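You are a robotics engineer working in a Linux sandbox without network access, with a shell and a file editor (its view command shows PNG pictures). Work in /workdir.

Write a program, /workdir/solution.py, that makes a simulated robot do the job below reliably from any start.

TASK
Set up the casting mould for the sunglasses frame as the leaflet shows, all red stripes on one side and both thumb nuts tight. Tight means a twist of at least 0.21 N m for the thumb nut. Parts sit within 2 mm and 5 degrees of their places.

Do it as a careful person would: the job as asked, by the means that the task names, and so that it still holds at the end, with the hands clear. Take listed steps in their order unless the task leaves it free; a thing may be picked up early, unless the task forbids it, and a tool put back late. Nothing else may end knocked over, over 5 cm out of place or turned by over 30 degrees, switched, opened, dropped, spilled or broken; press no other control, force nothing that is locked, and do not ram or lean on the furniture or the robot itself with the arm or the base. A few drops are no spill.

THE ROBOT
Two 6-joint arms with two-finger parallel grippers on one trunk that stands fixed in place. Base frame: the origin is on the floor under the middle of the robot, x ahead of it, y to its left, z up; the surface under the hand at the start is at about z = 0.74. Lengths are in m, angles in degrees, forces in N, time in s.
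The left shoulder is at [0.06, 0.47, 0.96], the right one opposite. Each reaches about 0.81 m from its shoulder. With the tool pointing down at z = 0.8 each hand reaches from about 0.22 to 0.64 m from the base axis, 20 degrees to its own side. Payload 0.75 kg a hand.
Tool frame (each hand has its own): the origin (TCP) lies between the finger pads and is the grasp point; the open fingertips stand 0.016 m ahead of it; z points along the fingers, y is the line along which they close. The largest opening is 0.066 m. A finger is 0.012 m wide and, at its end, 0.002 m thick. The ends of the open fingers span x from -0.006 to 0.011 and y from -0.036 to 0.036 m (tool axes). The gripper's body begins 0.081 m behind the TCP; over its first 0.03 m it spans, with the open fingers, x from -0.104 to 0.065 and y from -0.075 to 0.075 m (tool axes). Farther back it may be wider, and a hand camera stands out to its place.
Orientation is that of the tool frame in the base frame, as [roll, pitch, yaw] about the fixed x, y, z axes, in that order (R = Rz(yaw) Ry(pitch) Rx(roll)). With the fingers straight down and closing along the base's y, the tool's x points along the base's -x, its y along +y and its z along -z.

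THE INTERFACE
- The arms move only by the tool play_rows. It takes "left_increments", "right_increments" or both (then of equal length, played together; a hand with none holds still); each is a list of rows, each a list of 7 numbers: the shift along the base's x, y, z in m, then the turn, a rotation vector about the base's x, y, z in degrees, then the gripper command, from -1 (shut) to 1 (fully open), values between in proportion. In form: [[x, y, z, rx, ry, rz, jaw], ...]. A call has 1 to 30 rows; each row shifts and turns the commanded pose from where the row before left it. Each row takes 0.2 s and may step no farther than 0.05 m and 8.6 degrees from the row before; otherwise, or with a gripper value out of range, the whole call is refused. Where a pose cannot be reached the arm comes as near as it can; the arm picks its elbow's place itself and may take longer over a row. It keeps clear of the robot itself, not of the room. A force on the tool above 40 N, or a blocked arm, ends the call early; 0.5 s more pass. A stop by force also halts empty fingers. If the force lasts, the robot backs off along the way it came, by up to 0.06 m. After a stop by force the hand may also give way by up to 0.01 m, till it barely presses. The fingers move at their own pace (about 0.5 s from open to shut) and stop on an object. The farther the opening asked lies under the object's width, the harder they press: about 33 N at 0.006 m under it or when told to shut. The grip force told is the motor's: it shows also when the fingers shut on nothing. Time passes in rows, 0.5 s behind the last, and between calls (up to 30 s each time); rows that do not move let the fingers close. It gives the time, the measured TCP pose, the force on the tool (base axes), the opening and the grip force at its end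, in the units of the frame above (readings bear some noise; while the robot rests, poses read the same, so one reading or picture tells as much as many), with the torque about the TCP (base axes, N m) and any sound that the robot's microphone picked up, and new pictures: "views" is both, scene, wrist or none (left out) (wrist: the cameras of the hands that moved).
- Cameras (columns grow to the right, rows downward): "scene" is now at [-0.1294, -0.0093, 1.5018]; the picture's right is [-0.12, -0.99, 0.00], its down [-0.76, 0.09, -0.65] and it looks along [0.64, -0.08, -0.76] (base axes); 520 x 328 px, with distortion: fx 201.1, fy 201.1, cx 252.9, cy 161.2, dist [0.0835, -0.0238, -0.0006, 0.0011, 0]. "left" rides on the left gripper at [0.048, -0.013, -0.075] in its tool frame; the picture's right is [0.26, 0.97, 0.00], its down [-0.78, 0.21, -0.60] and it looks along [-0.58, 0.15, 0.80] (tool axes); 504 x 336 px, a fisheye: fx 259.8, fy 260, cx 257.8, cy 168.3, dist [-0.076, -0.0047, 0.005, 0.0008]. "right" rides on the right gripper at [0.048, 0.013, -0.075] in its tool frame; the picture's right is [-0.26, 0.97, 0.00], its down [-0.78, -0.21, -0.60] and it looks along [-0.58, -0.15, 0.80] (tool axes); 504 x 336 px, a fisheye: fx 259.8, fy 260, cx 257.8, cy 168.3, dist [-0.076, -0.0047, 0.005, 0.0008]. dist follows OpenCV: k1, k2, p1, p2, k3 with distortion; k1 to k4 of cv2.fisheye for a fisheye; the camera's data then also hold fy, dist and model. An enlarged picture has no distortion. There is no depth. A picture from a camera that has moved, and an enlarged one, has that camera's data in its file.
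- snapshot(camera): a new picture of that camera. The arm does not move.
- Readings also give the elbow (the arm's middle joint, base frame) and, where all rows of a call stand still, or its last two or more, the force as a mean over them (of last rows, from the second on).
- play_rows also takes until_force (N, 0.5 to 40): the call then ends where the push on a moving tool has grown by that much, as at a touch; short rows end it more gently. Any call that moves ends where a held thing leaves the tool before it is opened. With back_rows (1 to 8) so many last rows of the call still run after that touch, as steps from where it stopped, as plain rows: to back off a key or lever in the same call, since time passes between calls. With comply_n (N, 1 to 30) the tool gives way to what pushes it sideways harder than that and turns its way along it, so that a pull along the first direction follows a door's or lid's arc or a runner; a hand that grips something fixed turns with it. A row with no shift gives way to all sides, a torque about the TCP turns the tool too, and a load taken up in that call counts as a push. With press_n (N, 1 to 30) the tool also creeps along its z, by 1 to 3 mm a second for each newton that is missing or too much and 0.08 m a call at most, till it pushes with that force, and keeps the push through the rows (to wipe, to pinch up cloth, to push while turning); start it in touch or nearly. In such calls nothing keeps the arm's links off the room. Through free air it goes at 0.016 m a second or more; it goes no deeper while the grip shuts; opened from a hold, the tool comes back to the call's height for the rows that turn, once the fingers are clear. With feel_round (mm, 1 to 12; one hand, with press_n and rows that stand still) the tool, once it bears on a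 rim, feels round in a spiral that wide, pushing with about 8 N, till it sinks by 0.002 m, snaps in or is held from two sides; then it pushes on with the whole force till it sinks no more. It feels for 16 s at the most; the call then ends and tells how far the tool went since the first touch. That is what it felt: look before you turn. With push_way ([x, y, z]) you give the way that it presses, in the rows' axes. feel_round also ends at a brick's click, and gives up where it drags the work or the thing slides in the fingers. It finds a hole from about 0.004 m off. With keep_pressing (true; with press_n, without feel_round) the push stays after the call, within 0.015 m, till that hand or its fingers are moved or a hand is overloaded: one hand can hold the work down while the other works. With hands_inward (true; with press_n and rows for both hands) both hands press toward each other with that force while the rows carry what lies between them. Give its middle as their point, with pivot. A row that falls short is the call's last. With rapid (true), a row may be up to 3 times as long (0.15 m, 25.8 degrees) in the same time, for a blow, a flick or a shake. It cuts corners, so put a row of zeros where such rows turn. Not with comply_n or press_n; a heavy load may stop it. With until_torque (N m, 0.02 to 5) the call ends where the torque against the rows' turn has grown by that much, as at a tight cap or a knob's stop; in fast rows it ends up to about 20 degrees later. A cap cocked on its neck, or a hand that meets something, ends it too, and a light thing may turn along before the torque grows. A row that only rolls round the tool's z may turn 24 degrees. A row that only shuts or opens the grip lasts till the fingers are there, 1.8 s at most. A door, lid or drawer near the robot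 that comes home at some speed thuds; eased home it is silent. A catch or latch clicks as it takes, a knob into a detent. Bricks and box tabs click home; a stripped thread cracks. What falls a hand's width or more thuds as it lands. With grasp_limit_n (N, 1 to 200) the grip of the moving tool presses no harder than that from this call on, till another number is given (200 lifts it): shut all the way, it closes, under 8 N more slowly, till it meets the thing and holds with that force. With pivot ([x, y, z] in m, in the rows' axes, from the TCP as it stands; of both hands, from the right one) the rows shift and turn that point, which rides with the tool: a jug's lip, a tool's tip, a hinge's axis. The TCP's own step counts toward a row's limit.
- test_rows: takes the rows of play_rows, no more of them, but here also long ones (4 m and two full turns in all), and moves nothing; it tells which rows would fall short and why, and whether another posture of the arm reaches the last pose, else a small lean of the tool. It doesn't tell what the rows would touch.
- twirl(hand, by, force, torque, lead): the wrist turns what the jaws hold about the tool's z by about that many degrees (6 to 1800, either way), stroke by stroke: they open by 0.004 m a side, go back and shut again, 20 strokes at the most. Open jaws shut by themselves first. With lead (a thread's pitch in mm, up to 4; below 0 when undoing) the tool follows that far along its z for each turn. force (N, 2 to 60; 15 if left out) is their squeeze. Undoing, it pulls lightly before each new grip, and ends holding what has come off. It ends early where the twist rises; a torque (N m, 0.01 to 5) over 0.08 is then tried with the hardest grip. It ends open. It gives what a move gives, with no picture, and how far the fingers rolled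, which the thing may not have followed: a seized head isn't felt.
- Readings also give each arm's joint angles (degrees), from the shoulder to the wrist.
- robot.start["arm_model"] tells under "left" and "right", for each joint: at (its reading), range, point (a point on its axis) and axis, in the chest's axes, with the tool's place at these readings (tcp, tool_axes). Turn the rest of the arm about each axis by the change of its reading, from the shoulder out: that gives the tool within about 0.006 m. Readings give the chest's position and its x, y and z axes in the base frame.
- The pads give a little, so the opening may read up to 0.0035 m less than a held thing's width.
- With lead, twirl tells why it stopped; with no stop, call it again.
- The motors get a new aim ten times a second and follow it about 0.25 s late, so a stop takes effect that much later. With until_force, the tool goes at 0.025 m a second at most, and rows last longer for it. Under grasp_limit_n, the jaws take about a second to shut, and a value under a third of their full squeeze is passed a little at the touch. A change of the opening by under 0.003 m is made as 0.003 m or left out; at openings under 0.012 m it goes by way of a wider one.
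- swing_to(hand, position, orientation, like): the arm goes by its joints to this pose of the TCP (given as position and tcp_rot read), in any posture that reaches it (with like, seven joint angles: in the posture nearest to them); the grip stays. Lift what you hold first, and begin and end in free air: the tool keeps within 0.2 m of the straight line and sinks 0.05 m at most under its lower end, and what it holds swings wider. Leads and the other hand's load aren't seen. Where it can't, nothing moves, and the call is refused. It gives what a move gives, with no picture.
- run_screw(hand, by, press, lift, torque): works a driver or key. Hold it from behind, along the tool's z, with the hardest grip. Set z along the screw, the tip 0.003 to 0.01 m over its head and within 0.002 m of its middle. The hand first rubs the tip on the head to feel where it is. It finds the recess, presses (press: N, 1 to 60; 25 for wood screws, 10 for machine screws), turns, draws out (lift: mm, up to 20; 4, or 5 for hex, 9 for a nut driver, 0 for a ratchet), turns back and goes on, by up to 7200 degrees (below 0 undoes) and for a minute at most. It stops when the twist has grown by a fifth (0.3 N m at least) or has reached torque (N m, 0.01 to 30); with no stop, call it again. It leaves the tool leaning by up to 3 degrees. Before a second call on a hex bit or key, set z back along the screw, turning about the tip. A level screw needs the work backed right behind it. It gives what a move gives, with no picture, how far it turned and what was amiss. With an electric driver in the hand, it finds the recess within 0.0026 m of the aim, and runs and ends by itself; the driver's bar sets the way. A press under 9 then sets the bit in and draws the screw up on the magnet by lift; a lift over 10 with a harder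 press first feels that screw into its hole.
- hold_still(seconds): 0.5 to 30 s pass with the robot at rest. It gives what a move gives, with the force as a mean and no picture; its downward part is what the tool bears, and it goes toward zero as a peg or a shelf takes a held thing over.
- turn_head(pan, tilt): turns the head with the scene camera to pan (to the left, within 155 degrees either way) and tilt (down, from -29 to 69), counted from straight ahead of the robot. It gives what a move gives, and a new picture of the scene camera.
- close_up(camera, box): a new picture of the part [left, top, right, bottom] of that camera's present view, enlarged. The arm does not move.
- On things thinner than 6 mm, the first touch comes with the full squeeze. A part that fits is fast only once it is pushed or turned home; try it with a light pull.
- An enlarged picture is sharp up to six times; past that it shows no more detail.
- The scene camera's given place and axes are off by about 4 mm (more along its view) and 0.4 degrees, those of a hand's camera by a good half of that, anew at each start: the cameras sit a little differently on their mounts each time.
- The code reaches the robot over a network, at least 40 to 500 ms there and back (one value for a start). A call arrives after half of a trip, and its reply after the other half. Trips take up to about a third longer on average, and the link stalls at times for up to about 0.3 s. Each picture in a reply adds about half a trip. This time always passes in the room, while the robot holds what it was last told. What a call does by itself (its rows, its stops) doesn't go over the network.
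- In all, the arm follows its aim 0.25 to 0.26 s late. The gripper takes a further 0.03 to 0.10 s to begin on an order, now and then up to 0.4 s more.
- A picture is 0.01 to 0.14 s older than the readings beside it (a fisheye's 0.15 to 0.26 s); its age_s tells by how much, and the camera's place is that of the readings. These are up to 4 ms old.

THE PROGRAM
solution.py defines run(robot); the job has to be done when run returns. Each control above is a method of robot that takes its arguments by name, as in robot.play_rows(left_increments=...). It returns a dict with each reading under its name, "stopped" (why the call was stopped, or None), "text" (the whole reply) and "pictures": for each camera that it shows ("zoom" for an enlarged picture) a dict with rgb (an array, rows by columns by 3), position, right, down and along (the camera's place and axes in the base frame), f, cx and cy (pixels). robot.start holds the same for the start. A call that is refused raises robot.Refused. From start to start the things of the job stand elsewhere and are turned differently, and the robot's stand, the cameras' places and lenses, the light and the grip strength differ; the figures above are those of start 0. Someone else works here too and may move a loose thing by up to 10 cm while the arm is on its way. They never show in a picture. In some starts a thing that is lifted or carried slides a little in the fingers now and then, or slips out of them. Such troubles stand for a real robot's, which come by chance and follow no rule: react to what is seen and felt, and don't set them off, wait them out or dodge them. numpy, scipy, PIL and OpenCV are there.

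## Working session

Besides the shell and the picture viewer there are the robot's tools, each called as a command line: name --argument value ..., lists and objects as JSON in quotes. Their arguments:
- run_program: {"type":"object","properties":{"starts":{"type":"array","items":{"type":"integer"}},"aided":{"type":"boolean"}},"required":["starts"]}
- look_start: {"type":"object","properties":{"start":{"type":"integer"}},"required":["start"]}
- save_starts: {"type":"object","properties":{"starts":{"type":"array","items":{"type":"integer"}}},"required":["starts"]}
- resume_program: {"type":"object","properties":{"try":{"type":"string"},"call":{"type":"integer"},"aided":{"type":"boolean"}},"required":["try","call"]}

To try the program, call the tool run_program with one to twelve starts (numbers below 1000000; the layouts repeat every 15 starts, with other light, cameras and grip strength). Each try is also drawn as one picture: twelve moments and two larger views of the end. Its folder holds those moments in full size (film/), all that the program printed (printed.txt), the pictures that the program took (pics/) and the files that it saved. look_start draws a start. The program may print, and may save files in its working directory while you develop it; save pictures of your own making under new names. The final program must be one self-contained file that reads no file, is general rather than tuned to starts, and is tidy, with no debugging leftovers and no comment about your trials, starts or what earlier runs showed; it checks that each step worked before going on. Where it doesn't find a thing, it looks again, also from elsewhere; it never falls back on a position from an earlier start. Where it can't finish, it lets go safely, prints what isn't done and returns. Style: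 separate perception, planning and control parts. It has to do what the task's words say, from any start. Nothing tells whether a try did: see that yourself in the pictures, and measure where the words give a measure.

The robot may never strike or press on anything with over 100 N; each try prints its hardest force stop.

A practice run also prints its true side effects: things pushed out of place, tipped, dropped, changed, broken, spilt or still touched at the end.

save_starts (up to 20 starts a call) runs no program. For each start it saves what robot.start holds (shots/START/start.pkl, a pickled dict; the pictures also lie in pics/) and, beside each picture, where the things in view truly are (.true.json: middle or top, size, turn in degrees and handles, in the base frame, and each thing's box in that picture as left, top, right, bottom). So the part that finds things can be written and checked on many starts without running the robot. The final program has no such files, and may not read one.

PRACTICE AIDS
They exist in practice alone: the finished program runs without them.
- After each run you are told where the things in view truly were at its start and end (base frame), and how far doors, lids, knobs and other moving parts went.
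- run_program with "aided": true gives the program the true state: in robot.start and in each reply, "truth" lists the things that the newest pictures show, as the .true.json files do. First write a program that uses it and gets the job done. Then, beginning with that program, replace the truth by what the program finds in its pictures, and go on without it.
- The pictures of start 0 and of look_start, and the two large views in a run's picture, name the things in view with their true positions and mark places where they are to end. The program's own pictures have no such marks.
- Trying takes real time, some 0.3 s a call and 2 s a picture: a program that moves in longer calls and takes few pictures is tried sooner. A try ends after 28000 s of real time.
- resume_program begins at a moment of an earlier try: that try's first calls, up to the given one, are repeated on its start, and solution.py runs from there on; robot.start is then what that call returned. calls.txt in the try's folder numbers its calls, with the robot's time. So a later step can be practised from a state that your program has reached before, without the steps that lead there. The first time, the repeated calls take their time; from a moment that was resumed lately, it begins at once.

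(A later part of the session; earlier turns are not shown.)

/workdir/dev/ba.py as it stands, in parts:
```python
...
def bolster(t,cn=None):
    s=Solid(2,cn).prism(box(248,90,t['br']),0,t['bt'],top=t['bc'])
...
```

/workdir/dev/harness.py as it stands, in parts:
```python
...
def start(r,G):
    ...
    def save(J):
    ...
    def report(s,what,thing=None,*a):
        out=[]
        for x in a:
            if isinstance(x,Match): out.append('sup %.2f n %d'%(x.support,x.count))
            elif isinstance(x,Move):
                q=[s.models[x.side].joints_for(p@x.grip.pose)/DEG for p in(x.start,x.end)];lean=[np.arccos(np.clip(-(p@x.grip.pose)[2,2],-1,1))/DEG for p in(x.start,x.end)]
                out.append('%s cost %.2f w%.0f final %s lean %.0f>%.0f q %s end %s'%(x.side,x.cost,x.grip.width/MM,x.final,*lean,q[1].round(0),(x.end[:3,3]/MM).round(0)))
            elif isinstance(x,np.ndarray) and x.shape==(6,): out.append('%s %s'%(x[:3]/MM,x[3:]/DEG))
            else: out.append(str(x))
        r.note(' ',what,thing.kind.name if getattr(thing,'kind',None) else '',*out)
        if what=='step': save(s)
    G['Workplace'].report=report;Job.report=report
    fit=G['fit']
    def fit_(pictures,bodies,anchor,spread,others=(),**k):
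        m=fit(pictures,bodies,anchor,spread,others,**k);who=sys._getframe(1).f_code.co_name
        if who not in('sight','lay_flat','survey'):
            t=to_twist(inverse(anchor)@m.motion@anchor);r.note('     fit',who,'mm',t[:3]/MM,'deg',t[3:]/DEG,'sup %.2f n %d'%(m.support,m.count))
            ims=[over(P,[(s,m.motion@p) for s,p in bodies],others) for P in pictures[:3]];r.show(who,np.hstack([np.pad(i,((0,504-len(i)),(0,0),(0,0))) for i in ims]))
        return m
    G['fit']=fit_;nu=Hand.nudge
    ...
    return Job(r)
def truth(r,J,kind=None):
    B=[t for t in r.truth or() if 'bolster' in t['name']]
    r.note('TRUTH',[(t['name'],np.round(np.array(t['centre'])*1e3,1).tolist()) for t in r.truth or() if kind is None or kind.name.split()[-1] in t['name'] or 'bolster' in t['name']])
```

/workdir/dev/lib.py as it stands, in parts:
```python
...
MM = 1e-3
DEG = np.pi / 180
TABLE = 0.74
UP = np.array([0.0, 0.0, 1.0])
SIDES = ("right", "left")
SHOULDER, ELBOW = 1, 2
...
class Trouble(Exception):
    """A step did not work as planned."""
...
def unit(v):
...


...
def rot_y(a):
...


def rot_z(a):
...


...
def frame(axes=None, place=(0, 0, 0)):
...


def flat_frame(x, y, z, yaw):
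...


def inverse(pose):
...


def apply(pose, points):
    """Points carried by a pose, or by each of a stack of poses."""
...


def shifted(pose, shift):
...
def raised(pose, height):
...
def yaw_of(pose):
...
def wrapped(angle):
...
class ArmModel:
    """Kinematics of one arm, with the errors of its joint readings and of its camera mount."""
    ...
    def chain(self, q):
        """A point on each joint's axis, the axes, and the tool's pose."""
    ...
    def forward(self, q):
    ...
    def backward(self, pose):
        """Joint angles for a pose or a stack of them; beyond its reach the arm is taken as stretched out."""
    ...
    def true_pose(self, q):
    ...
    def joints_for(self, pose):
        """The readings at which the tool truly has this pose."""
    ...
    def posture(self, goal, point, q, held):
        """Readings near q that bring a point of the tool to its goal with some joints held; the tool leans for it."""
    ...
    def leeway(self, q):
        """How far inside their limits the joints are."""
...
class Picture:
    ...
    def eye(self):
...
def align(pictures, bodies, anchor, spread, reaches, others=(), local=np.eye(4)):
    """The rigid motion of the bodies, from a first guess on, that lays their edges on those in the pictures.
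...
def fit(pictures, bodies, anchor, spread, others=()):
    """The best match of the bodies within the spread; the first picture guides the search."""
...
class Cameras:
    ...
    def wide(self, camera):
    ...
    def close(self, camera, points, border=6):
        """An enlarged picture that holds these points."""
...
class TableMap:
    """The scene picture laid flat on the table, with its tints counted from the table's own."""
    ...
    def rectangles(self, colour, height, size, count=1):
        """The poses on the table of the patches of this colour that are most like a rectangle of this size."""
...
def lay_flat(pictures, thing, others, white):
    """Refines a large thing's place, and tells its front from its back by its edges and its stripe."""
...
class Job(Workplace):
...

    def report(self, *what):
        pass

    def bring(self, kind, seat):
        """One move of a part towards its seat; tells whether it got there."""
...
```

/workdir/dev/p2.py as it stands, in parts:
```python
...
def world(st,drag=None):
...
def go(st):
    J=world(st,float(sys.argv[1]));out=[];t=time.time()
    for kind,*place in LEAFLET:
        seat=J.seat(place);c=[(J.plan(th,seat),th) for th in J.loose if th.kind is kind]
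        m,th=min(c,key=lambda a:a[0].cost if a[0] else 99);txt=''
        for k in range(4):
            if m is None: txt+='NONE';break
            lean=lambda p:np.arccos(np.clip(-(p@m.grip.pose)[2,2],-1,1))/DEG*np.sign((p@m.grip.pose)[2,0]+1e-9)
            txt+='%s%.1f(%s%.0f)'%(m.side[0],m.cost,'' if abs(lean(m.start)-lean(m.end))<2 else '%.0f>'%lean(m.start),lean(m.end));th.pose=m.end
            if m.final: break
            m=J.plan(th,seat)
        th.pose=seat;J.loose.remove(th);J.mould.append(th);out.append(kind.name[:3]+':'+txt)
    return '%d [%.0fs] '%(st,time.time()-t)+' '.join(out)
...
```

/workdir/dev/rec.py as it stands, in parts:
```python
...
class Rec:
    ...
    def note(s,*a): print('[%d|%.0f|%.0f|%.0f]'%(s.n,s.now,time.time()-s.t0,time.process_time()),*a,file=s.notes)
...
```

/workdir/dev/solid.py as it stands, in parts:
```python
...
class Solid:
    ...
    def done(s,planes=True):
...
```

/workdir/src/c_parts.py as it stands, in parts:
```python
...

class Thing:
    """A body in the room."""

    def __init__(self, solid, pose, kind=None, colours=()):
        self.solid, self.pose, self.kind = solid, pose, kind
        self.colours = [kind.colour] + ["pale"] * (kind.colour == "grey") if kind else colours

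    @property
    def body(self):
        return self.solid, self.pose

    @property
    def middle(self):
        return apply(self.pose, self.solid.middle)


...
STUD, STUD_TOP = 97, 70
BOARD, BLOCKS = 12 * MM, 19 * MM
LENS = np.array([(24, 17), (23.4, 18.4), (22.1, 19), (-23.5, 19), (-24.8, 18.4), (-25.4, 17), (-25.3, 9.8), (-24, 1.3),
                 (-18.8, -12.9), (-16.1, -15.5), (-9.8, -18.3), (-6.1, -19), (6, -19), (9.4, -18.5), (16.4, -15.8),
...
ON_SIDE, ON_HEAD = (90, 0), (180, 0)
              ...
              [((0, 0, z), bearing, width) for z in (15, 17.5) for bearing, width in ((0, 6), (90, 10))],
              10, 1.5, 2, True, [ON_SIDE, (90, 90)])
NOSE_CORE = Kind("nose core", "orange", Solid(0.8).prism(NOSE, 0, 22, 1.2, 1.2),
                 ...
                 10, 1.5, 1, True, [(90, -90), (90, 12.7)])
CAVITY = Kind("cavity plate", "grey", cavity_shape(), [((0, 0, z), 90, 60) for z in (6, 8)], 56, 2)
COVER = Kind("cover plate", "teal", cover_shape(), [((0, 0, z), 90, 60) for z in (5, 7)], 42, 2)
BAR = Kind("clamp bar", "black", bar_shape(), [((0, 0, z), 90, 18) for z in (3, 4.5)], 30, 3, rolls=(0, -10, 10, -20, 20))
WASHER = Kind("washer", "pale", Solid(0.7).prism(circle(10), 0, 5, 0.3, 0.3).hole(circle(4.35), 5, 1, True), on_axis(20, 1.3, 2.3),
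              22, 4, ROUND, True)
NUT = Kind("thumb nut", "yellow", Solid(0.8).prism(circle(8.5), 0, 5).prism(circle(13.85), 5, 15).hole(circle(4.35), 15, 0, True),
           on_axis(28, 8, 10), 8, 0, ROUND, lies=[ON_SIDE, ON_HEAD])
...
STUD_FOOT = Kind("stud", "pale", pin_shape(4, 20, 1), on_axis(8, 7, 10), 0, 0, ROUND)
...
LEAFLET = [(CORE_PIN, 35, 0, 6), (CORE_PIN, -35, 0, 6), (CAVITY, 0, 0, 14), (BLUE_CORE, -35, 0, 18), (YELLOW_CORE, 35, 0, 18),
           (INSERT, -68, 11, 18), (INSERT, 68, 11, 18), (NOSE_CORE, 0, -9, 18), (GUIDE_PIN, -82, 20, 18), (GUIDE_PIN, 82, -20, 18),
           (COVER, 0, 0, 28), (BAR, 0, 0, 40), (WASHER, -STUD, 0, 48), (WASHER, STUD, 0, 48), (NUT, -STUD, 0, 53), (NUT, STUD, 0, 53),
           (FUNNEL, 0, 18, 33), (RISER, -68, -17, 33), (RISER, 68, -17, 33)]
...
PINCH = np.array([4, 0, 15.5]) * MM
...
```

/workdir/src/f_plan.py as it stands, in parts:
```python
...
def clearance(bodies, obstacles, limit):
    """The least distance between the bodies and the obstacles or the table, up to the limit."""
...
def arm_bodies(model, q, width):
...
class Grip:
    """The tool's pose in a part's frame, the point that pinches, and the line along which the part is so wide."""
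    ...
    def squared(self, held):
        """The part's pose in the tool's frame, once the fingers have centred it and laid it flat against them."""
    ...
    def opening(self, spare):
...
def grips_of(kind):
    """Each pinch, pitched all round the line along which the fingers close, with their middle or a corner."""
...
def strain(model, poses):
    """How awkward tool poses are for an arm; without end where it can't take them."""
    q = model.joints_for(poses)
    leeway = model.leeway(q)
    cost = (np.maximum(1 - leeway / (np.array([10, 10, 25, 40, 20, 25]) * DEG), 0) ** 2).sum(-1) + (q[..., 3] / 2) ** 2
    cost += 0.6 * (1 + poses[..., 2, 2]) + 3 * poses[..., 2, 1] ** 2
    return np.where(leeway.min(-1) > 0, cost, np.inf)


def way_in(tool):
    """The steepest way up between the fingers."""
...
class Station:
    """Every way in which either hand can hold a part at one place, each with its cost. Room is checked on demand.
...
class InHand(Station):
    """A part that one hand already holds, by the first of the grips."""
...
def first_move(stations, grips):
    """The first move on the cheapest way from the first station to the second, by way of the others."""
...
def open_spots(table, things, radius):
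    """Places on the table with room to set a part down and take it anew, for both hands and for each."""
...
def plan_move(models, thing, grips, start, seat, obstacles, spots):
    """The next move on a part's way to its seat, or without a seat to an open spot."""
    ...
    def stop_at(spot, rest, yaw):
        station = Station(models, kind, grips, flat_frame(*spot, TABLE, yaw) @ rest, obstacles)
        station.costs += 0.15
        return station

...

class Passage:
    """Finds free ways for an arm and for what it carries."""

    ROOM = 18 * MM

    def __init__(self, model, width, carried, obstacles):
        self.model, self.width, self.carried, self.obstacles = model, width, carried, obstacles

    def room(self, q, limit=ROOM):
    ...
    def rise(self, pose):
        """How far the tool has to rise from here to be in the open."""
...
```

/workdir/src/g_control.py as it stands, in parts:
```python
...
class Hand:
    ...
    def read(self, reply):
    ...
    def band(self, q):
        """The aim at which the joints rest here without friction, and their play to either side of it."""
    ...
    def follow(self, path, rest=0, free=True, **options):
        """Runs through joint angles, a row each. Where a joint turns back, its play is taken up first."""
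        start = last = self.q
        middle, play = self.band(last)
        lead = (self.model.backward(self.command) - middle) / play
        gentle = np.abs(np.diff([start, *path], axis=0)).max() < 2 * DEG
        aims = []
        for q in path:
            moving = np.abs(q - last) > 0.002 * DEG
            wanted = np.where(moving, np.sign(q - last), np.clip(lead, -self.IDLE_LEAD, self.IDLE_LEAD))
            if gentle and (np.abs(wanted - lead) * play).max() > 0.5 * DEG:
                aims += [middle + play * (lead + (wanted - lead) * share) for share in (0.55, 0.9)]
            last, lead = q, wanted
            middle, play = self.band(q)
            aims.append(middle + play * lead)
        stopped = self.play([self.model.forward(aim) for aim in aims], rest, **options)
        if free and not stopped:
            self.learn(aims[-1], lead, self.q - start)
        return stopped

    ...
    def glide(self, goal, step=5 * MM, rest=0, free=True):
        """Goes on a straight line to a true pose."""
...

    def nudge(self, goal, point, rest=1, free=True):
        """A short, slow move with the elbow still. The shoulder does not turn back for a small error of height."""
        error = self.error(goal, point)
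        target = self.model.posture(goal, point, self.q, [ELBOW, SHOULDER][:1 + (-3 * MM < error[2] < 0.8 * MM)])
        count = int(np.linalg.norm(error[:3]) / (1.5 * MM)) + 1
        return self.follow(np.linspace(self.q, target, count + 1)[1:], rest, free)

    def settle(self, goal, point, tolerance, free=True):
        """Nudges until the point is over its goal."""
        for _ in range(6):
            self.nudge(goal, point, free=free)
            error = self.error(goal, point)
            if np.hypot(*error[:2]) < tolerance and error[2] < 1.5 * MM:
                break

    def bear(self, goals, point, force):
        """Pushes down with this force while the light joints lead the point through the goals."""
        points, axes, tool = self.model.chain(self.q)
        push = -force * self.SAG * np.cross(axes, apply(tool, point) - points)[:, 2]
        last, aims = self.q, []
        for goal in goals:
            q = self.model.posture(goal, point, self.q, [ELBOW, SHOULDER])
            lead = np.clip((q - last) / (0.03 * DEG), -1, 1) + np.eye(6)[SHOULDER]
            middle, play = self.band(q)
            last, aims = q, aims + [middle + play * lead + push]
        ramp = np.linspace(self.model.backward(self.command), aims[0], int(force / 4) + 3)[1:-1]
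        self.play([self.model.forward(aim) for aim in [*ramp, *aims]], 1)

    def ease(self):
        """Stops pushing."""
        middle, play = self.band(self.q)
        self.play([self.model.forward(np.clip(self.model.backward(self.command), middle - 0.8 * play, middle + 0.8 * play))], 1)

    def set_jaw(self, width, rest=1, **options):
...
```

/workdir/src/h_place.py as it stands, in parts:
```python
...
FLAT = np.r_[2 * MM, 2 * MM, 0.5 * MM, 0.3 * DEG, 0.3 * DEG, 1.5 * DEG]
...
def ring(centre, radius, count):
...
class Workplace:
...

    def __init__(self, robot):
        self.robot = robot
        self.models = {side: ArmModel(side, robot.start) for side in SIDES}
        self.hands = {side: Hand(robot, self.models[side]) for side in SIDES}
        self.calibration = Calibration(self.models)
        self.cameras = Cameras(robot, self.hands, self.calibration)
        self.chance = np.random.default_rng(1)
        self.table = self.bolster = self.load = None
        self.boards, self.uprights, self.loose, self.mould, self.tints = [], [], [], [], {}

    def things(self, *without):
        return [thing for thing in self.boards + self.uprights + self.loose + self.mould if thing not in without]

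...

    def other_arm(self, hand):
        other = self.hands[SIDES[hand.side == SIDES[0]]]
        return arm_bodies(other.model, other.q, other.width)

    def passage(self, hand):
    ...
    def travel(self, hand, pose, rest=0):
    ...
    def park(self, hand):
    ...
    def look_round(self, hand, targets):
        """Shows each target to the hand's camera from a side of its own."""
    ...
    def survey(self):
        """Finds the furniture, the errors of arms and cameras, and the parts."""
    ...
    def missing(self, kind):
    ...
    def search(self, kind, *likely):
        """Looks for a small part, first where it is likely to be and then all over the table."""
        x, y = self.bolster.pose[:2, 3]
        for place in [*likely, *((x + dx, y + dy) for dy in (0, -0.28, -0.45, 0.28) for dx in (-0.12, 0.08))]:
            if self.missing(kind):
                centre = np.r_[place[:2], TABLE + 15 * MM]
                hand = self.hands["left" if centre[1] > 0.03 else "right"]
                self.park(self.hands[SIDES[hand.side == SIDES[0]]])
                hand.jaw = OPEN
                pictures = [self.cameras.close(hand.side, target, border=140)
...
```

```bash
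cd /workdir && python3 - <<'EOF'
p='/workdir/src/g_control.py';s=open(p).read()
s=s.replace('''            moving = np.abs(q - last) > 0.002 * DEG
            wanted = np.where(moving, np.sign(q - last), np.clip(lead, -self.IDLE_LEAD, self.IDLE_LEAD))
''','''            wanted = np.where(travels & (np.abs(q - last) > 0.002 * DEG), np.sign(q - last), np.clip(lead, -idle, idle))
''').replace('''        aims = []
        for q in path:''','''        travels, aims = np.ptp([start, *path], axis=0) > 0.03 * DEG, []
        idle = self.IDLE_LEAD + np.eye(6)[ELBOW] * (0 if free else 9)
        for q in path:''')
a=s.index('    def nudge(');b=s.index('    def settle(')
s=s[:a]+'''    def nudge(self, goal, point, rest=1, free=True):
        """A short, slow move with the elbow still. The shoulder does not turn back for a small error of height.

        Where something holds the point up, the wrist would push it outward; so it aims inward when it may touch.
        """
        error, arm = self.error(goal, point), apply(goal, point) - self.model.shoulder
        if not free:
            goal = shifted(goal, 0.4 * max(error[2], 0) * arm[2] * arm * [1, 1, 0] / (arm[:2] @ arm[:2]))
        target = self.model.posture(goal, point, self.q, [ELBOW, SHOULDER][:1 + (-3 * MM < error[2] < 0.8 * MM)])
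        count = int(np.linalg.norm(error[:3]) / (1.5 * MM)) + 1
        return self.follow(np.linspace(self.q, target, count + 1)[1:], rest, free)

'''+s[b:]
a=s.index('    def bear(');b=s.index('    def ease(')
s=s[:a]+'''    def bear(self, goals, point, force):
        """Pushes down with this force while the light joints lead the point through the goals, and stops pushing."""
        points, axes, tool = self.model.chain(self.q)
        push = -force * self.SAG * np.cross(axes, apply(tool, point) - points)[:, 2]
        before, last, aims = self.model.backward(self.command), self.q, []
        for goal in goals:
            q = self.model.posture(goal, point, self.q, [ELBOW, SHOULDER])
            middle, play = self.band(q)
            aim = middle + play * (np.clip((q - last) / (0.03 * DEG), -1, 1) + np.eye(6)[SHOULDER])
            last, aim[ELBOW] = q, before[ELBOW]
            aims.append(aim + push)
        count = int(force / 4) + 3
        aims = [*np.linspace(before, aims[0], count)[1:-1], *aims, aims[-1], *np.linspace(aims[-1], aims[-1] - push, count)[:-1]]
        self.play([self.model.forward(aim) for aim in [*aims, aim]])

'''+s[b:]
open(p,'w').write(s)

p='/workdir/src/f_plan.py';s=open(p).read()
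s=s.replace('''    cost += 0.6 * (1 + poses[..., 2, 2]) + 3 * poses[..., 2, 1] ** 2
''','''    grazing = np.maximum(0.9 + poses[..., 2, :3] @ unit(PINCH - model.given_mount[:3, 3]), 0)
    cost += 0.6 * (1 + poses[..., 2, 2]) + 3 * poses[..., 2, 1] ** 2 + 2 * grazing ** 2
''')
s=s.replace('''        station.costs += 0.15
''','''        station.costs += 0.15 + 0.6 * (seat is None and rest[2, 2] < 0.99)
''')
s=s.replace('''class Passage:''','''def turning_stroke(models, nut, obstacles):
    """The arm, and the tool's poses in the nut's frame, for the longest clockwise turn of a nut on its stud."""
    height, step, options = UP * 9.5 * MM, 7.5 * DEG, []
    upright = -np.arctan2(PINCH[0], PINCH[2] + ArmModel.HAND)
    for model, lean in itertools.product(models, upright + np.array([0, 10, -10, 17, -17, 25, -25, 33, -33]) * DEG):
        axes = [rot_z(-step * k) @ rot_y(np.pi + lean) for k in range(96)]
        holds = np.array([frame(each, height - each @ PINCH) for each in axes])
        q = model.joints_for(nut @ holds)
        free = (model.leeway(q) > np.array([3, 2, 9, 60, 12, 5]) * DEG).all(1) & (np.abs(q - np.roll(q, 1, 0)).max(1) < 4 * step)
        for k in np.flatnonzero(free[:48]):
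            free[k::48] = clearance(arm_bodies(model, q[k], 40 * MM), obstacles, 2 * MM) >= 2 * MM
        for run in ndimage.find_objects(ndimage.label(free)[0]):
            options.append((len(holds[run][:44]) * (1 - abs(lean) / (50 * DEG)), model.side, holds[run][:44]))
    merit, *stroke = max(options, key=lambda option: option[0], default=[0])
    if merit < 2:
        raise Trouble("no hand can turn the thumb nut")
    return stroke


class Passage:''')
open(p,'w').write(s)

p='/workdir/src/c_parts.py';s=open(p).read()
s=s.replace("              10, 1.5, 2, True, [ON_SIDE, (90, 90)])","              5, 1.5, 2, True, [ON_SIDE, (90, 90)])")
s=s.replace("for z in (6, 8)], 56, 2)","for z in (4.5, 6, 8)], 56, 2)").replace("for z in (5, 7)], 42, 2)","for z in (4, 5.5, 7)], 42, 2)")
s=s.replace("        self.solid, self.pose, self.kind = solid, pose, kind\n","        self.solid, self.pose, self.kind, self.step, self.done = solid, pose, kind, None, False\n")
s=s.replace('''class Thing:
    """A body in the room."""''','''class Thing:
    """A body in the room. A part in the mould knows its step of the leaflet, and whether that is done."""''')
s=s.replace("BOARD, BLOCKS = 12 * MM, 19 * MM","BOARD, BLOCKS = 12 * MM, 19 * MM\nTHREAD, THREAD_PITCH, TIGHT = 7.5 * MM, 1.25 * MM, 0.21")
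open(p,'w').write(s)

p='/workdir/src/h_place.py';s=open(p).read()
s=s.replace('''    def other_arm(self, hand):
        other = self.hands[SIDES[hand.side == SIDES[0]]]
''','''    def other(self, hand):
        return self.hands[SIDES[hand.side == SIDES[0]]]

    def other_arm(self, hand):
        other = self.other(hand)
''').replace("self.park(self.hands[SIDES[hand.side == SIDES[0]]])","self.park(self.other(hand))")
s=s.replace('''    def things(self''','''    def report(self, *what):
        pass

    def things(self''')
s+='''
    def search_plate(self, kind):
        """Looks for a plate from the head, and then from several sides with the nearer hand."""
        for hand in self.hands.values():
            self.park(hand)
        table = TableMap(self.cameras.wide("scene"))
        for pose in table.rectangles(kind.colour, BOARD + kind.height, np.ptp(kind.solid.corners, axis=0)[:2], 3):
            plate = Thing(kind.solid, raised(pose, BOARD), kind)
            if self.missing(kind) and np.linalg.norm((plate.middle - self.bolster.middle)[:2]) > 0.06:
                pictures = [self.cameras.close("scene", apply(plate.pose, kind.solid.corners), 12)]
                lay_flat(pictures, plate, self.obstacles(), table.tint)
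                hand = self.hands["left" if plate.middle[1] > -0.04 else "right"]
                pictures += [self.cameras.wide(hand.side) for _ in self.look_round(hand, ring(plate.middle, 0.04, 3))]
                match = fit(pictures[::-1], [plate.body], plate.pose, np.repeat([7 * MM, 3 * DEG], 3), self.obstacles())
                plate.pose = match.motion @ plate.pose
                self.loose += [plate] * bool(match.support > 0.55)

    def search_mould(self):
        """Finds the mould again from the head, after it has been pushed or moved."""
        for hand in self.hands.values():
            self.park(hand)
        table, options = TableMap(self.cameras.wide("scene")), []
        for pose in [self.bolster.pose] + table.rectangles("grey", 14 * MM, (0.248, 0.09), 2):
            pose = pose @ frame(rot_z(np.pi * (pose[:3, 0] @ self.bolster.pose[:3, 0] < 0)))
            motion, picture = pose @ inverse(self.bolster.pose), self.cameras.close("scene", apply(pose, self.bolster.solid.corners), 12)
            match = fit([picture], [(thing.solid, motion @ thing.pose) for thing in self.mould], pose,
                        np.r_[10 * MM, 10 * MM, 0.3 * MM, 0.05 * DEG, 0.05 * DEG, 4 * DEG], self.obstacles(*self.mould))
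            options.append((match.support, match.motion @ motion))
        self.move_mould(max(options, key=lambda option: option[0])[1], self.bolster.middle)

    def move_mould(self, motion, point):
        """Notes that the mould has slid on the table as this motion carries the point; gives that slide."""
        slide = flat_frame(*apply(motion, point)[:2], point[2], yaw_of(motion)) @ frame(None, -point)
        for thing in self.mould:
            thing.pose = slide @ thing.pose
        return slide
'''
open(p,'w').write(s)
EOF
cat > src/i_job.py <<'EOF'


class Load:
    """A part in a hand: the grip that took it and its pose in the tool's frame."""

    def __init__(self, hand, thing, grip, held):
        self.hand, self.thing, self.grip, self.held = hand, thing, grip, held

    @property
    def pose(self):
        return self.hand.pose @ self.held

    @property
    def is_held(self):
        return abs(self.hand.width + 1 * MM - self.grip.width) < 3.5 * MM

    def tool_at(self, pose, height=0.0):
        return raised(pose, height) @ inverse(self.held)


class Handling(Workplace):
    """Taking parts, setting them down and putting them into the mould."""

    def seat(self, step):
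        return self.bolster.pose @ frame(None, np.array(step[1:]) * MM)

    def plan(self, thing, seat, without=(), keep_free=()):
        kind, obstacles = thing.kind, self.obstacles(thing, *without)
        models, grips = [self.models[side] for side in SIDES], grips_of(kind)
        if self.load:
            grip = self.load.grip
            grips = [Grip(inverse(self.load.held), grip.point, grip.line, grip.width), *grips]
            start = InHand(SIDES.index(self.load.hand.side), grips)
        else:
            start = Station(models, kind, grips, thing.pose, obstacles)
        return plan_move(models, thing, grips, start, seat, obstacles,
                         lambda: open_spots(self.table, [*self.things(thing), *keep_free], kind.solid.radius))

    def look_at(self, hand, thing, pose):
        """A wide and an enlarged picture, the better one for this part first."""
        pictures = [self.cameras.wide(hand.side), self.cameras.close(hand.side, apply(pose, thing.solid.corners), 14)]
        return pictures if thing.kind.large else pictures[::-1]

    def lose(self, thing, why):
        self.loose.remove(thing)
        self.last_seen[thing.kind] = thing.middle
        raise Trouble("the %s %s" % (thing.kind.name, why))

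    def reach(self, hand, goal, point):
        """Lowers the open fingers round something; tells whether they got there."""
        hand.glide(hand.poised(goal, point, 30 * MM * way_in(goal)))
        for height, tolerance in ((19, 1.2), (8, 1.2), (2.5, 1.5), (0, 1.5)):
            hand.settle(shifted(goal, height * MM * way_in(goal)), point, tolerance * MM, free=height > 5)
        self.report("pinch", None, hand.error(goal, point))
        return np.linalg.norm(hand.error(goal, point)[:3]) < 4 * MM

    def take(self, thing, move):
        hand, grip = self.hands[move.side], move.grip
        self.park(self.other(hand))
        thing.pose, hand.jaw = move.start, max(grip.opening(8 * MM), 36 * MM)
        above = raised(thing.pose @ grip.pose @ frame(None, (0, 0, -0.022)), 0.018)
        self.travel(hand, raised(above, self.passage(hand).rise(above)), rest=4)
        stands = abs(thing.pose[2, 2]) > 0.999
        match = fit(self.look_at(hand, thing, thing.pose), [thing.body], frame(None, thing.middle),
                    FLAT * ([1, 1, 1, 1, 1, 1.5] if stands else [1, 1, 1.5, 6, 6, 2]), self.obstacles(thing))
        if match.support < 0.45:
            self.lose(thing, "is not where it was")
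        thing.pose, hand.jaw = match.motion @ thing.pose, grip.opening(3 * MM)
        if not self.reach(hand, thing.pose @ grip.pose, grip.point):
            self.lose(thing, "could not be reached")
        hand.set_jaw(0, rest=4, grasp_limit_n=200)
        self.load = Load(hand, thing, grip, grip.squared(inverse(hand.pose) @ thing.pose))
        if not self.load.is_held:
            raise Trouble("the fingers missed the %s" % thing.kind.name)
        self.lift()
        self.check_hold(self.look_at(hand, thing, self.load.pose))

    def lift(self):
        """Raises the load until it is clear of the table, and of the studs if it is on them."""
        load = self.load
        place = apply(inverse(self.bolster.pose), load.pose[:3, 3])
        on_mould = (np.abs(place[:2]) < [0.11, 0.03]).all()
        height = max((STUD_TOP + 12) * MM - place[2], 0) if on_mould else 35 * MM
        load.hand.glide(raised(load.hand.pose, height), 3 * MM, rest=3, free=not on_mould)

    def check_hold(self, pictures):
        """Sees how the part sits in the fingers; it may have slid there."""
        load = self.load
        tool = load.hand.model.true_pose(pictures[0].joints)
        near, far = (fit(pictures, [(load.thing.solid, tool @ load.held)], tool @ frame(None, load.grip.point),
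                         np.array(spread) * np.repeat([MM, DEG], 3), self.obstacles(load.thing))
                     for spread in ((1, 0.4, 0.8, 1.5, 3, 1.5), (3.5, 0.5, 3.5, 2, 8, 2)))
        match = far if far.support > near.support + 0.03 else near
        if match.support < 0.45:
            raise Trouble("the %s is not to be seen in the fingers" % load.thing.kind.name)
        load.held = inverse(tool) @ match.motion @ tool @ load.held

    def let_go(self, pose):
        hand, self.load.thing.pose = self.load.hand, pose
        hand.ease()
        self.load = None
        self.withdraw(hand)

    def withdraw(self, hand):
        hand.set_jaw(max(hand.width + 7 * MM, 12.5 * MM), rest=3)
        hand.glide(shifted(hand.pose, 35 * MM * way_in(hand.pose)), 3 * MM, rest=3)

    def put_down(self, pose):
        load = self.load
        self.travel(load.hand, load.hand.poised(load.tool_at(pose), load.grip.point, 30 * MM * UP), rest=3)
        self.check_hold(self.look_at(load.hand, load.thing, load.pose))
        for height in (18, 9, 4, 1, -2):
            load.hand.nudge(load.tool_at(pose, height * MM), load.grip.point, free=height > 2)
        self.let_go(shifted(pose, (load.pose[:3, 3] - pose[:3, 3]) * [1, 1, 0]))

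    def sight_mould(self, pictures, point, *doubtful):
        """Notes where the mould stands. Gives the motion from there to where these pictures show its uppermost plate."""
        parts, anchor = [thing for thing in self.mould if thing not in doubtful], frame(None, point)
        if self.load:
            self.load.thing.pose = self.load.pose
        others, pictures = self.obstacles(*parts), sorted(pictures, key=lambda picture: picture.focal[0])
        whole = fit(pictures, [thing.body for thing in parts], anchor, FLAT * [1, 1, 2, 1, 1, 0.6], others)
        if whole.support < 0.5:
            self.mould_is_lost = True
            raise Trouble("the mould is not where it was")
        plate = next((thing for thing in parts[::-1] if thing.kind in (CAVITY, COVER)), self.bolster)
        others += [(thing.solid, whole.motion @ thing.pose) for thing in parts if thing is not plate]
        match = align(pictures, [(plate.solid, whole.motion @ plate.pose)], anchor, FLAT / [3, 3, 1, 2, 2, 5], (4, 2), others)
        back = inverse(self.move_mould(whole.motion, point))
        return whole.motion @ back, match.motion @ whole.motion @ back

    def insert(self, step, turn):
        """Puts the load into its place, turned as planned."""
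        load = self.load
        hand, thing, kind = load.hand, load.thing, load.thing.kind
        foot = kind.solid.middle * [1, 1, 0] + UP * kind.height * (turn[2, 2] < 0)
        mouth = shifted(load.tool_at(self.seat(step) @ turn, kind.entry), -0.065 * self.bolster.pose[:3, 1] * kind.large)
        self.travel(hand, hand.poised(mouth, apply(load.held, foot), 26 * MM * UP))
        hand.nudge(raised(mouth, 15 * MM), apply(load.held, foot), rest=4)
        pictures = self.look_at(hand, thing, load.pose)
        self.check_hold(pictures)
        seen = self.sight_mould(pictures, apply(raised(self.seat(step) @ turn, kind.entry), foot))[kind not in (BAR, WASHER, NUT)]
        goal, tip = load.tool_at(seen @ self.seat(step) @ turn), apply(load.held, foot)
        poised = hand.poised(raised(goal, kind.entry / 2), tip, (kind.entry / 2 + 14 * MM) * UP)
        if np.abs(hand.error(poised, tip) / np.repeat([6 * MM, 1 * DEG], 3)).max() > 1:
            hand.glide(poised)
        level = self.sink(hand, goal, tip, kind)
        if level > (kind.slip + 2 * MM if kind.large else kind.entry - 2.5 * MM):
            raise Trouble("the %s does not go into its place" % kind.name)
        self.let_go(raised(self.seat(step) @ turn, THREAD * (kind is NUT)))
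        self.loose.remove(thing)
        self.mould.append(thing)
        thing.step, thing.done = step, kind is not NUT
        self.check_seat(hand, thing)

    def sink(self, hand, goal, tip, kind):
        """Lowers a part towards its seat, feeling about where it does not go on. Gives the height that is left."""
        hand.nudge(raised(goal, kind.entry + 8 * MM), tip)
        hand.settle(raised(goal, kind.entry + 3.5 * MM), tip, 0.4 * MM)
        self.report("near", None, hand.error(raised(goal, kind.entry), tip))
        level, end = kind.entry, THREAD * (kind is NUT)
        while level > end + 1.5 * MM:
            needed = max(level - 2.2 * MM, end + 1.5 * MM)
            hand.nudge(raised(goal, max(level - (4 if level > kind.entry - 3 * MM else 7) * MM, end - 1 * MM)), tip, free=False)
            self.report("sink", None, hand.error(goal, tip))
            for radius, force in FEELING if hand.error(goal, tip)[2] > end + 3.5 * MM else PUSHING:
                if hand.error(goal, tip)[2] > needed:
                    hand.bear([shifted(goal, offset) for offset in ring(0, radius * MM, 10) + [0]], tip, force)
                    self.report("bear", None, radius, force, hand.error(goal, tip))
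            level = hand.error(goal, tip)[2]
            if level > needed:
                break
            goal = shifted(goal, hand.error(goal, tip)[:3] * [0.3, 0.3, 0])
        hand.bear([goal], tip, 4)
        self.report("home", None, hand.error(goal, tip))
        return hand.error(goal, tip)[2] - end

    def measure(self, hand, thing):
        """A part's pose as the hand's camera sees it beside the rest of the mould, and how well it shows there."""
        pictures = self.look_at(hand, thing, thing.pose)
        seen = self.sight_mould(pictures, thing.middle, thing)[1]
        others = [(solid, seen @ pose) for solid, pose in self.obstacles(thing)]
        foot = frame(None, apply(seen, np.r_[thing.middle[:2], thing.middle[2] - thing.kind.height / 2]))
        match = fit(pictures, [(thing.solid, seen @ thing.pose)], foot, np.array([0.5, 0.5, 2, 3, 3, 1.5]) * np.repeat([MM, DEG], 3), others)
        return inverse(seen) @ match.motion @ seen @ thing.pose, match.support

    def check_seat(self, hand, thing):
        """A part that is not in its place counts as loose again."""
        pose, support = self.measure(hand, thing)
        off = apply(pose, thing.solid.corners) - apply(thing.pose, thing.solid.corners)
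        self.report("seat", thing, "side %.1f high %.1f..%.1f sup %.2f" % (np.linalg.norm(off[:, :2], axis=1).max() / MM, off[:, 2].min() / MM, off[:, 2].max() / MM, support))
        if support < 0.45 or off[:, 2].max() > 3 * MM or np.linalg.norm(off[:, :2], axis=1).max() > 2.5 * MM:
            self.mould.remove(thing)
            self.loose.append(thing)
            thing.pose, thing.step, thing.done = pose, None, False
            if support < 0.45:
                self.lose(thing, "is not to be seen in its place")
            raise Trouble("the %s does not sit right" % thing.kind.name)
EOF
python3 - <<'EOF'
p='/workdir/src/i_job.py';s=open(p).read()
s='''

# How a part that does not go on is led round while it is pushed: each round's radius in mm and its force in N.
FEELING = ((0.7, 3), (1.3, 3), (0.7, 8), (2, 3), (2.8, 3), (0.7, 14))
PUSHING = ((0.6, 4), (0.6, 9), (0.6, 16))
'''+s
s=s.replace('''    def seat(self, step):''','''    def __init__(self, robot):
        super().__init__(robot)
        self.last_seen, self.mould_is_lost = {}, False

    def seat(self, step):''')
open(p,'w').write(s)
EOF
cat > src/j_job.py <<'EOF'


class Job(Handling):
    """The steps of the leaflet, and what to do when one of them fails."""

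    NEAR, TRIES = 0.40, 7

    def in_the_way(self, swept):
        return [thing for thing in self.loose if clearance([thing.body], [each.body for each in swept], 4 * MM) < 4 * MM
                and clearance([(thing.solid, raised(thing.pose, 1))], [(each.solid, raised(each.pose, 1)) for each in swept], 4 * MM) < 4 * MM]

    def put_aside(self, thing, keep_free=()):
        for action in (self.take, None)[bool(self.load):]:
            move = self.plan(thing, None, keep_free=keep_free)
            if move is None:
                raise Trouble("the %s cannot be put aside" % thing.kind.name)
            self.report("aside", thing, move)
            action(thing, move) if action else self.put_down(move.end)

    def pull_near(self):
        """Draws the bolster towards the robot, so that the hands can work on it nearly upright."""
        x, y = self.bolster.pose[:2, 3]
        edge = self.table.places[self.table.top & (np.abs(self.table.places[..., 1] - y) < 0.13), 0].min()
        way = np.array([max(self.NEAR, edge + 0.07) - x, 0, 0])
        if way[0] > -0.025:
            return
        lane = [Thing(self.bolster.solid, shifted(self.bolster.pose, way * share)) for share in np.linspace(0, 1, 6)]
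        for thing in [self.load.thing] if self.load else self.in_the_way(lane):
            self.put_aside(thing, lane)
        holds = [self.reach_stud(arm, way) for arm in range(2)]
        for hand, _ in holds:
            hand.set_jaw(0, rest=4, grasp_limit_n=200)
        for share in np.linspace(0, 1, int(-way[0] / 0.012) + 2)[1:]:
            for hand, move in holds:
                turn = rot_z(share * wrapped(yaw_of(move.end) - yaw_of(move.start)))
                hand.glide(frame(turn @ move.start[:3, :3], move.start[:3, 3] + share * way) @ move.grip.pose, 3 * MM, free=False)
        right, left = (apply(hand.pose, move.grip.point) for hand, move in holds)
        self.bolster.pose = flat_frame(*(right + left)[:2] / 2, TABLE, np.arctan2(*(right - left)[1::-1]))
        for hand, _ in holds:
            hand.ease()
        for hand, _ in holds:
            self.withdraw(hand)
        self.sight_mould([self.cameras.wide("right")], self.bolster.middle)
        self.report("pulled", None, self.bolster.pose[:2, 3] / MM, yaw_of(self.bolster.pose) / DEG)

    def reach_stud(self, arm, way):
        """Sets the open fingers of one hand round the stud on its side."""
        hand, grips, place = self.hands[SIDES[arm]], grips_of(STUD_FOOT), (STUD_FOOT, STUD * (1 - 2 * arm), 0, 14)
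        ends = [Station([self.models[side] for side in SIDES], STUD_FOOT, grips, pose, self.obstacles(*without))
                for pose, without in ((self.seat(place), ()), (shifted(self.seat(place), way), self.mould))]
        ends[0].costs[1 - arm] = np.inf
        move = first_move(ends, grips)
        if move is None:
            raise Trouble("the %s hand does not reach the bolster" % hand.side)
        self.report("stud", None, move)
        hand.jaw, goal = 36 * MM, move.start @ move.grip.pose
        self.travel(hand, shifted(goal, 65 * MM * way_in(goal)), rest=4)
        self.sight_mould([self.cameras.wide(hand.side)], move.start[:3, 3])
        shift = self.seat(place)[:3, 3] - move.start[:3, 3]
        move.start, hand.jaw = shifted(move.start, shift), move.grip.opening(5 * MM)
        if not self.reach(hand, shifted(goal, shift), move.grip.point):
            raise Trouble("the %s hand does not get round the stud" % hand.side)
        return hand, move

    def fetch(self, step):
        """Takes the best part for a step, or clears away what hinders that."""
        kind, seat = step[0], self.seat(step)
        if not any(thing.kind is kind for thing in self.loose):
            self.search_plate(kind) if kind.large else self.search(kind, *[self.last_seen[kind]] if kind in self.last_seen else [])
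        parts = [thing for thing in self.loose if thing.kind is kind]
        if not parts:
            raise Trouble("no %s is to be seen" % kind.name)
        swept = [Thing(kind.solid, raised(seat, height)) for height in np.linspace(0, kind.entry + 10 * MM, 4)]
        hindering = [thing for thing in self.in_the_way(swept) if thing.kind is not kind]
        if hindering:
            return self.put_aside(hindering[0], swept)
        parts = self.in_the_way(swept) or parts
        options = [(move, thing) for thing in parts if (move := self.plan(thing, seat))]
        if options:
            move, thing = min(options, key=lambda option: option[0].cost)
            self.report("plan", thing, move)
            return self.take(thing, move)
        for thing, neighbour in itertools.product(parts, self.loose):
            near = np.linalg.norm(thing.middle - neighbour.middle) < 0.08 + neighbour.solid.radius
            if near and neighbour is not thing and self.plan(thing, seat, [neighbour]) and self.plan(neighbour, None):
                return self.put_aside(neighbour)
        raise Trouble("no hand can bring the %s to its place" % kind.name)

    def deliver(self, step):
        """Brings the load to its place, or to where it can be taken anew."""
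        thing = self.load.thing
        move = self.plan(thing, self.seat(step)) if thing.kind is step[0] else None
        self.report("replan", thing, move)
        if move is None:
            self.put_aside(thing)
        elif move.final:
            self.insert(step, inverse(self.seat(step)) @ move.end)
        else:
            self.put_down(move.end)

    def tighten(self, nut):
        """Turns a nut down its stud stroke by stroke, until the twist rises."""
        side, holds = turning_stroke([self.models[side] for side in SIDES], nut.pose, self.obstacles(nut))
        hand = self.hands[side]
        self.report("stroke", nut, side, len(holds), np.arccos(-holds[0][2, 2]) / DEG)
        self.park(self.other(hand))
        hand.jaw = 38 * MM
        self.travel(hand, raised(nut.pose @ holds[0], 35 * MM), rest=4)
        seen = self.sight_mould(self.look_at(hand, nut, nut.pose), nut.middle, nut)[0]
        if not self.reach(hand, seen @ nut.pose @ holds[0], PINCH):
            raise Trouble("the fingers do not get round the thumb nut")
        for _ in range(int(12 * 48 / len(holds))):
            hand.set_jaw(0, rest=6, grasp_limit_n=15)
            before = hand.torque
            path = hand.model.joints_for(seen @ nut.pose @ holds)
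            stopped = hand.follow(path[1:] - path[0] + hand.q, 1, False, until_torque=0.25)
            self.report("turned", nut, stopped, before, hand.torque, hand.force, hand.width, hand.q / DEG)
            if stopped:
                break
            hand.ease()
            hand.set_jaw(36 * MM, rest=3)
            hand.follow(path[-2::-1] - path[-1] + hand.q, 4)
            pose, support = self.measure(hand, nut)
            self.report("nut", nut, (pose[:3, 3] - self.seat(nut.step)[:3, 3]) / MM, support)
            nut.pose = raised(nut.pose, np.clip(pose[2, 3] - nut.pose[2, 3], -2 * MM, 0))
            hand.settle(seen @ nut.pose @ holds[0], PINCH, 0.6 * MM)
        nut.done = True
        hand.ease()
        self.withdraw(hand)

    def advance(self, step):
        """One action towards a step of the leaflet."""
        placed = [thing for thing in self.mould if thing.step == step]
        if self.load:
            self.deliver(step)
        elif placed:
            self.tighten(placed[0])
        else:
            self.fetch(step)

    def recover(self):
        """Gets the hands free after a mishap, and notes what has been dropped or moved."""
        for hand in self.hands.values():
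            hand.ease()
            load = self.load if self.load and self.load.hand is hand else None
            if load and not load.is_held:
                self.loose.remove(load.thing)
                self.last_seen[load.thing.kind], self.load, load = load.pose[:3, 3], None, None
            if load:
                self.lift()
            elif self.passage(hand).room(hand.q) < 10 * MM:
                self.withdraw(hand)
        if self.mould_is_lost:
            self.search_mould()
            self.mould_is_lost = False

    def persist(self, action, *arguments):
        """Tries an action; tells what went wrong, if anything did."""
        try:
            action(*arguments)
        except (Trouble, self.robot.Refused) as trouble:
            self.report("TROUBLE", None, trouble)
            self.recover()
            return trouble
        return None

    def steps_left(self):
        return [step for step in LEAFLET if not any(thing.step == step and thing.done for thing in self.mould)]

    def assemble(self):
        tries = dict.fromkeys(LEAFLET, 0)
        while steps := self.steps_left():
            self.report("step" if not self.load else "carry", None, LEAFLET.index(steps[0]), steps[0][0].name)
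            trouble = self.persist(self.advance, steps[0])
            tries[steps[0]] += 1 if trouble else 0.25
            if tries[steps[0]] > self.TRIES:
                raise trouble or Trouble("the %s does not get to its place" % steps[0][0].name)
EOF
python3 - <<'EOF'
p='/workdir/src/j_job.py';s=open(p).read()
a=s.index('        return [thing for thing in self.loose if clearance([thing.body]');b=s.index('    def put_aside')
s=s[:a]+'''        bodies = [(each.solid, raised(each.pose, 1)) for each in swept]
        return [thing for thing in self.loose if clearance([(thing.solid, raised(thing.pose, 1))], bodies, 4 * MM) < 4 * MM]

'''+s[b:]
open(p,'w').write(s)
p='/workdir/dev/harness.py';s=open(p).read()
s=s.replace("if what=='step': save(s)","if what in('step','stroke'): save(s)\n        if what in('seat','nut') and r.truth: truth(r,s,thing.kind)")
s=s.replace("G['Workplace'].report=report;Job.report=report","G['Workplace'].report=report")
s=s[:s.index('def truth(')]+'''def truth(r,J,kind=None):
    B=[t for t in r.truth or() if 'bolster' in t['name']]
    r.note('TRUTH',*['%s %s'%(t['name'][:7],np.round(np.array(t['centre'])*1e3).astype(int)) for t in r.truth or() if kind is None or kind.name.split()[-1] in t['name'] and abs(t['centre'][1]+.07)<.15 or 'bolster' in t['name']])
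'''
open(p,'w').write(s)
EOF
cat > exp/a.py <<'EOF'
def body(J,r):
    if not J.bolster:
        J.survey();r.note('FOUND',len(J.loose),*['%s%s%.1f/%.2f'%(t.kind.name[:5],(t.middle/MM).round(0).astype(int),t.pose[2,2],getattr(t,'score',0)) for t in J.loose])
        J.save()
    if len(J.mould)==1:
        for k in range(3):
            if not J.persist(J.pull_near): break
    J.assemble()
    for h in J.hands.values(): J.park(h)
    r.note('DONE')
EOF
python3 build.py exp/a.py && cd dev && sed -i 's/J.seat(place)/J.seat((kind,*place))/' p2.py && python3 - <<'EOF'
from p2 import *
import time
for st in(0,3,6,11):
    J=world(st,.4)
    for x in(-97,97):
        t=time.time();s,h=turning_stroke([J.models[k] for k in SIDES],J.seat((0,x,0,60)),J.obstacles());print(st,x,s,len(h)*7.5,np.arccos(-h[0][2,2])/DEG,(J.models[s].joints_for(J.seat((0,x,0,60))@h[[0,len(h)//2,-1]])/DEG).round(1).tolist(),round(time.time()-t,1))
EOF
```

```text
0 -97 left 322.5 1.0633726377548842 [[-50.7, 45.7, 64.1, 0.2, 71.6, -154.4], [-50.7, 45.7, 64.1, -0.3, 69.5, 3.3], [-50.7, 45.7, 64.1, -0.7, 71.6, 160.9]] 0.2
0 97 right 322.5 1.0633726377548842 [[45.0, 33.2, 87.7, -2.3, 59.8, -159.6], [45.0, 33.2, 87.7, -2.7, 57.8, -1.8], [45.0, 33.2, 87.7, -3.2, 59.8, 155.9]] 0.2
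3 -97 left 322.5 1.0633726377548842 [[-46.1, 58.2, 40.1, 1.6, 82.3, -157.3], [-46.1, 58.2, 40.1, 1.2, 80.3, 0.2], [-46.1, 58.2, 40.1, 0.8, 82.3, 157.8]] 0.1
3 97 right 322.5 1.0633726377548842 [[38.6, 42.9, 69.4, 0.7, 69.1, -158.7], [38.6, 42.9, 69.4, 0.2, 67.1, -1.1], [38.6, 42.9, 69.4, -0.2, 69.1, 156.6]] 0.2
6 -97 right 322.5 1.0633726377548842 [[53.8, 58.0, 40.3, 1.4, 84.1, -160.4], [53.8, 58.0, 40.3, 1.0, 82.1, -2.8], [53.8, 58.0, 40.3, 0.6, 84.2, 154.8]] 0.3
6 97 right 322.5 1.0633726377548842 [[38.8, 28.2, 96.6, 1.5, 57.7, -160.5], [38.8, 28.2, 96.6, 1.0, 55.7, -2.7], [38.8, 28.2, 96.6, 0.5, 57.7, 155.0]] 0.2
11 -97 left 172.5 11.063372637754897 [[-56.4, 58.0, 40.9, 11.1, 78.8, -89.2], [-52.8, 48.2, 60.1, 0.0, 58.9, -1.3], [-49.1, 57.9, 41.2, -11.2, 78.6, 86.7]] 0.2
11 97 right 322.5 1.0633726377548842 [[38.7, 30.1, 93.3, -1.1, 56.7, -158.4], [38.7, 30.1, 93.3, -1.6, 54.7, -0.7], [38.7, 30.1, 93.3, -2.0, 56.7, 157.1]] 0.2
```

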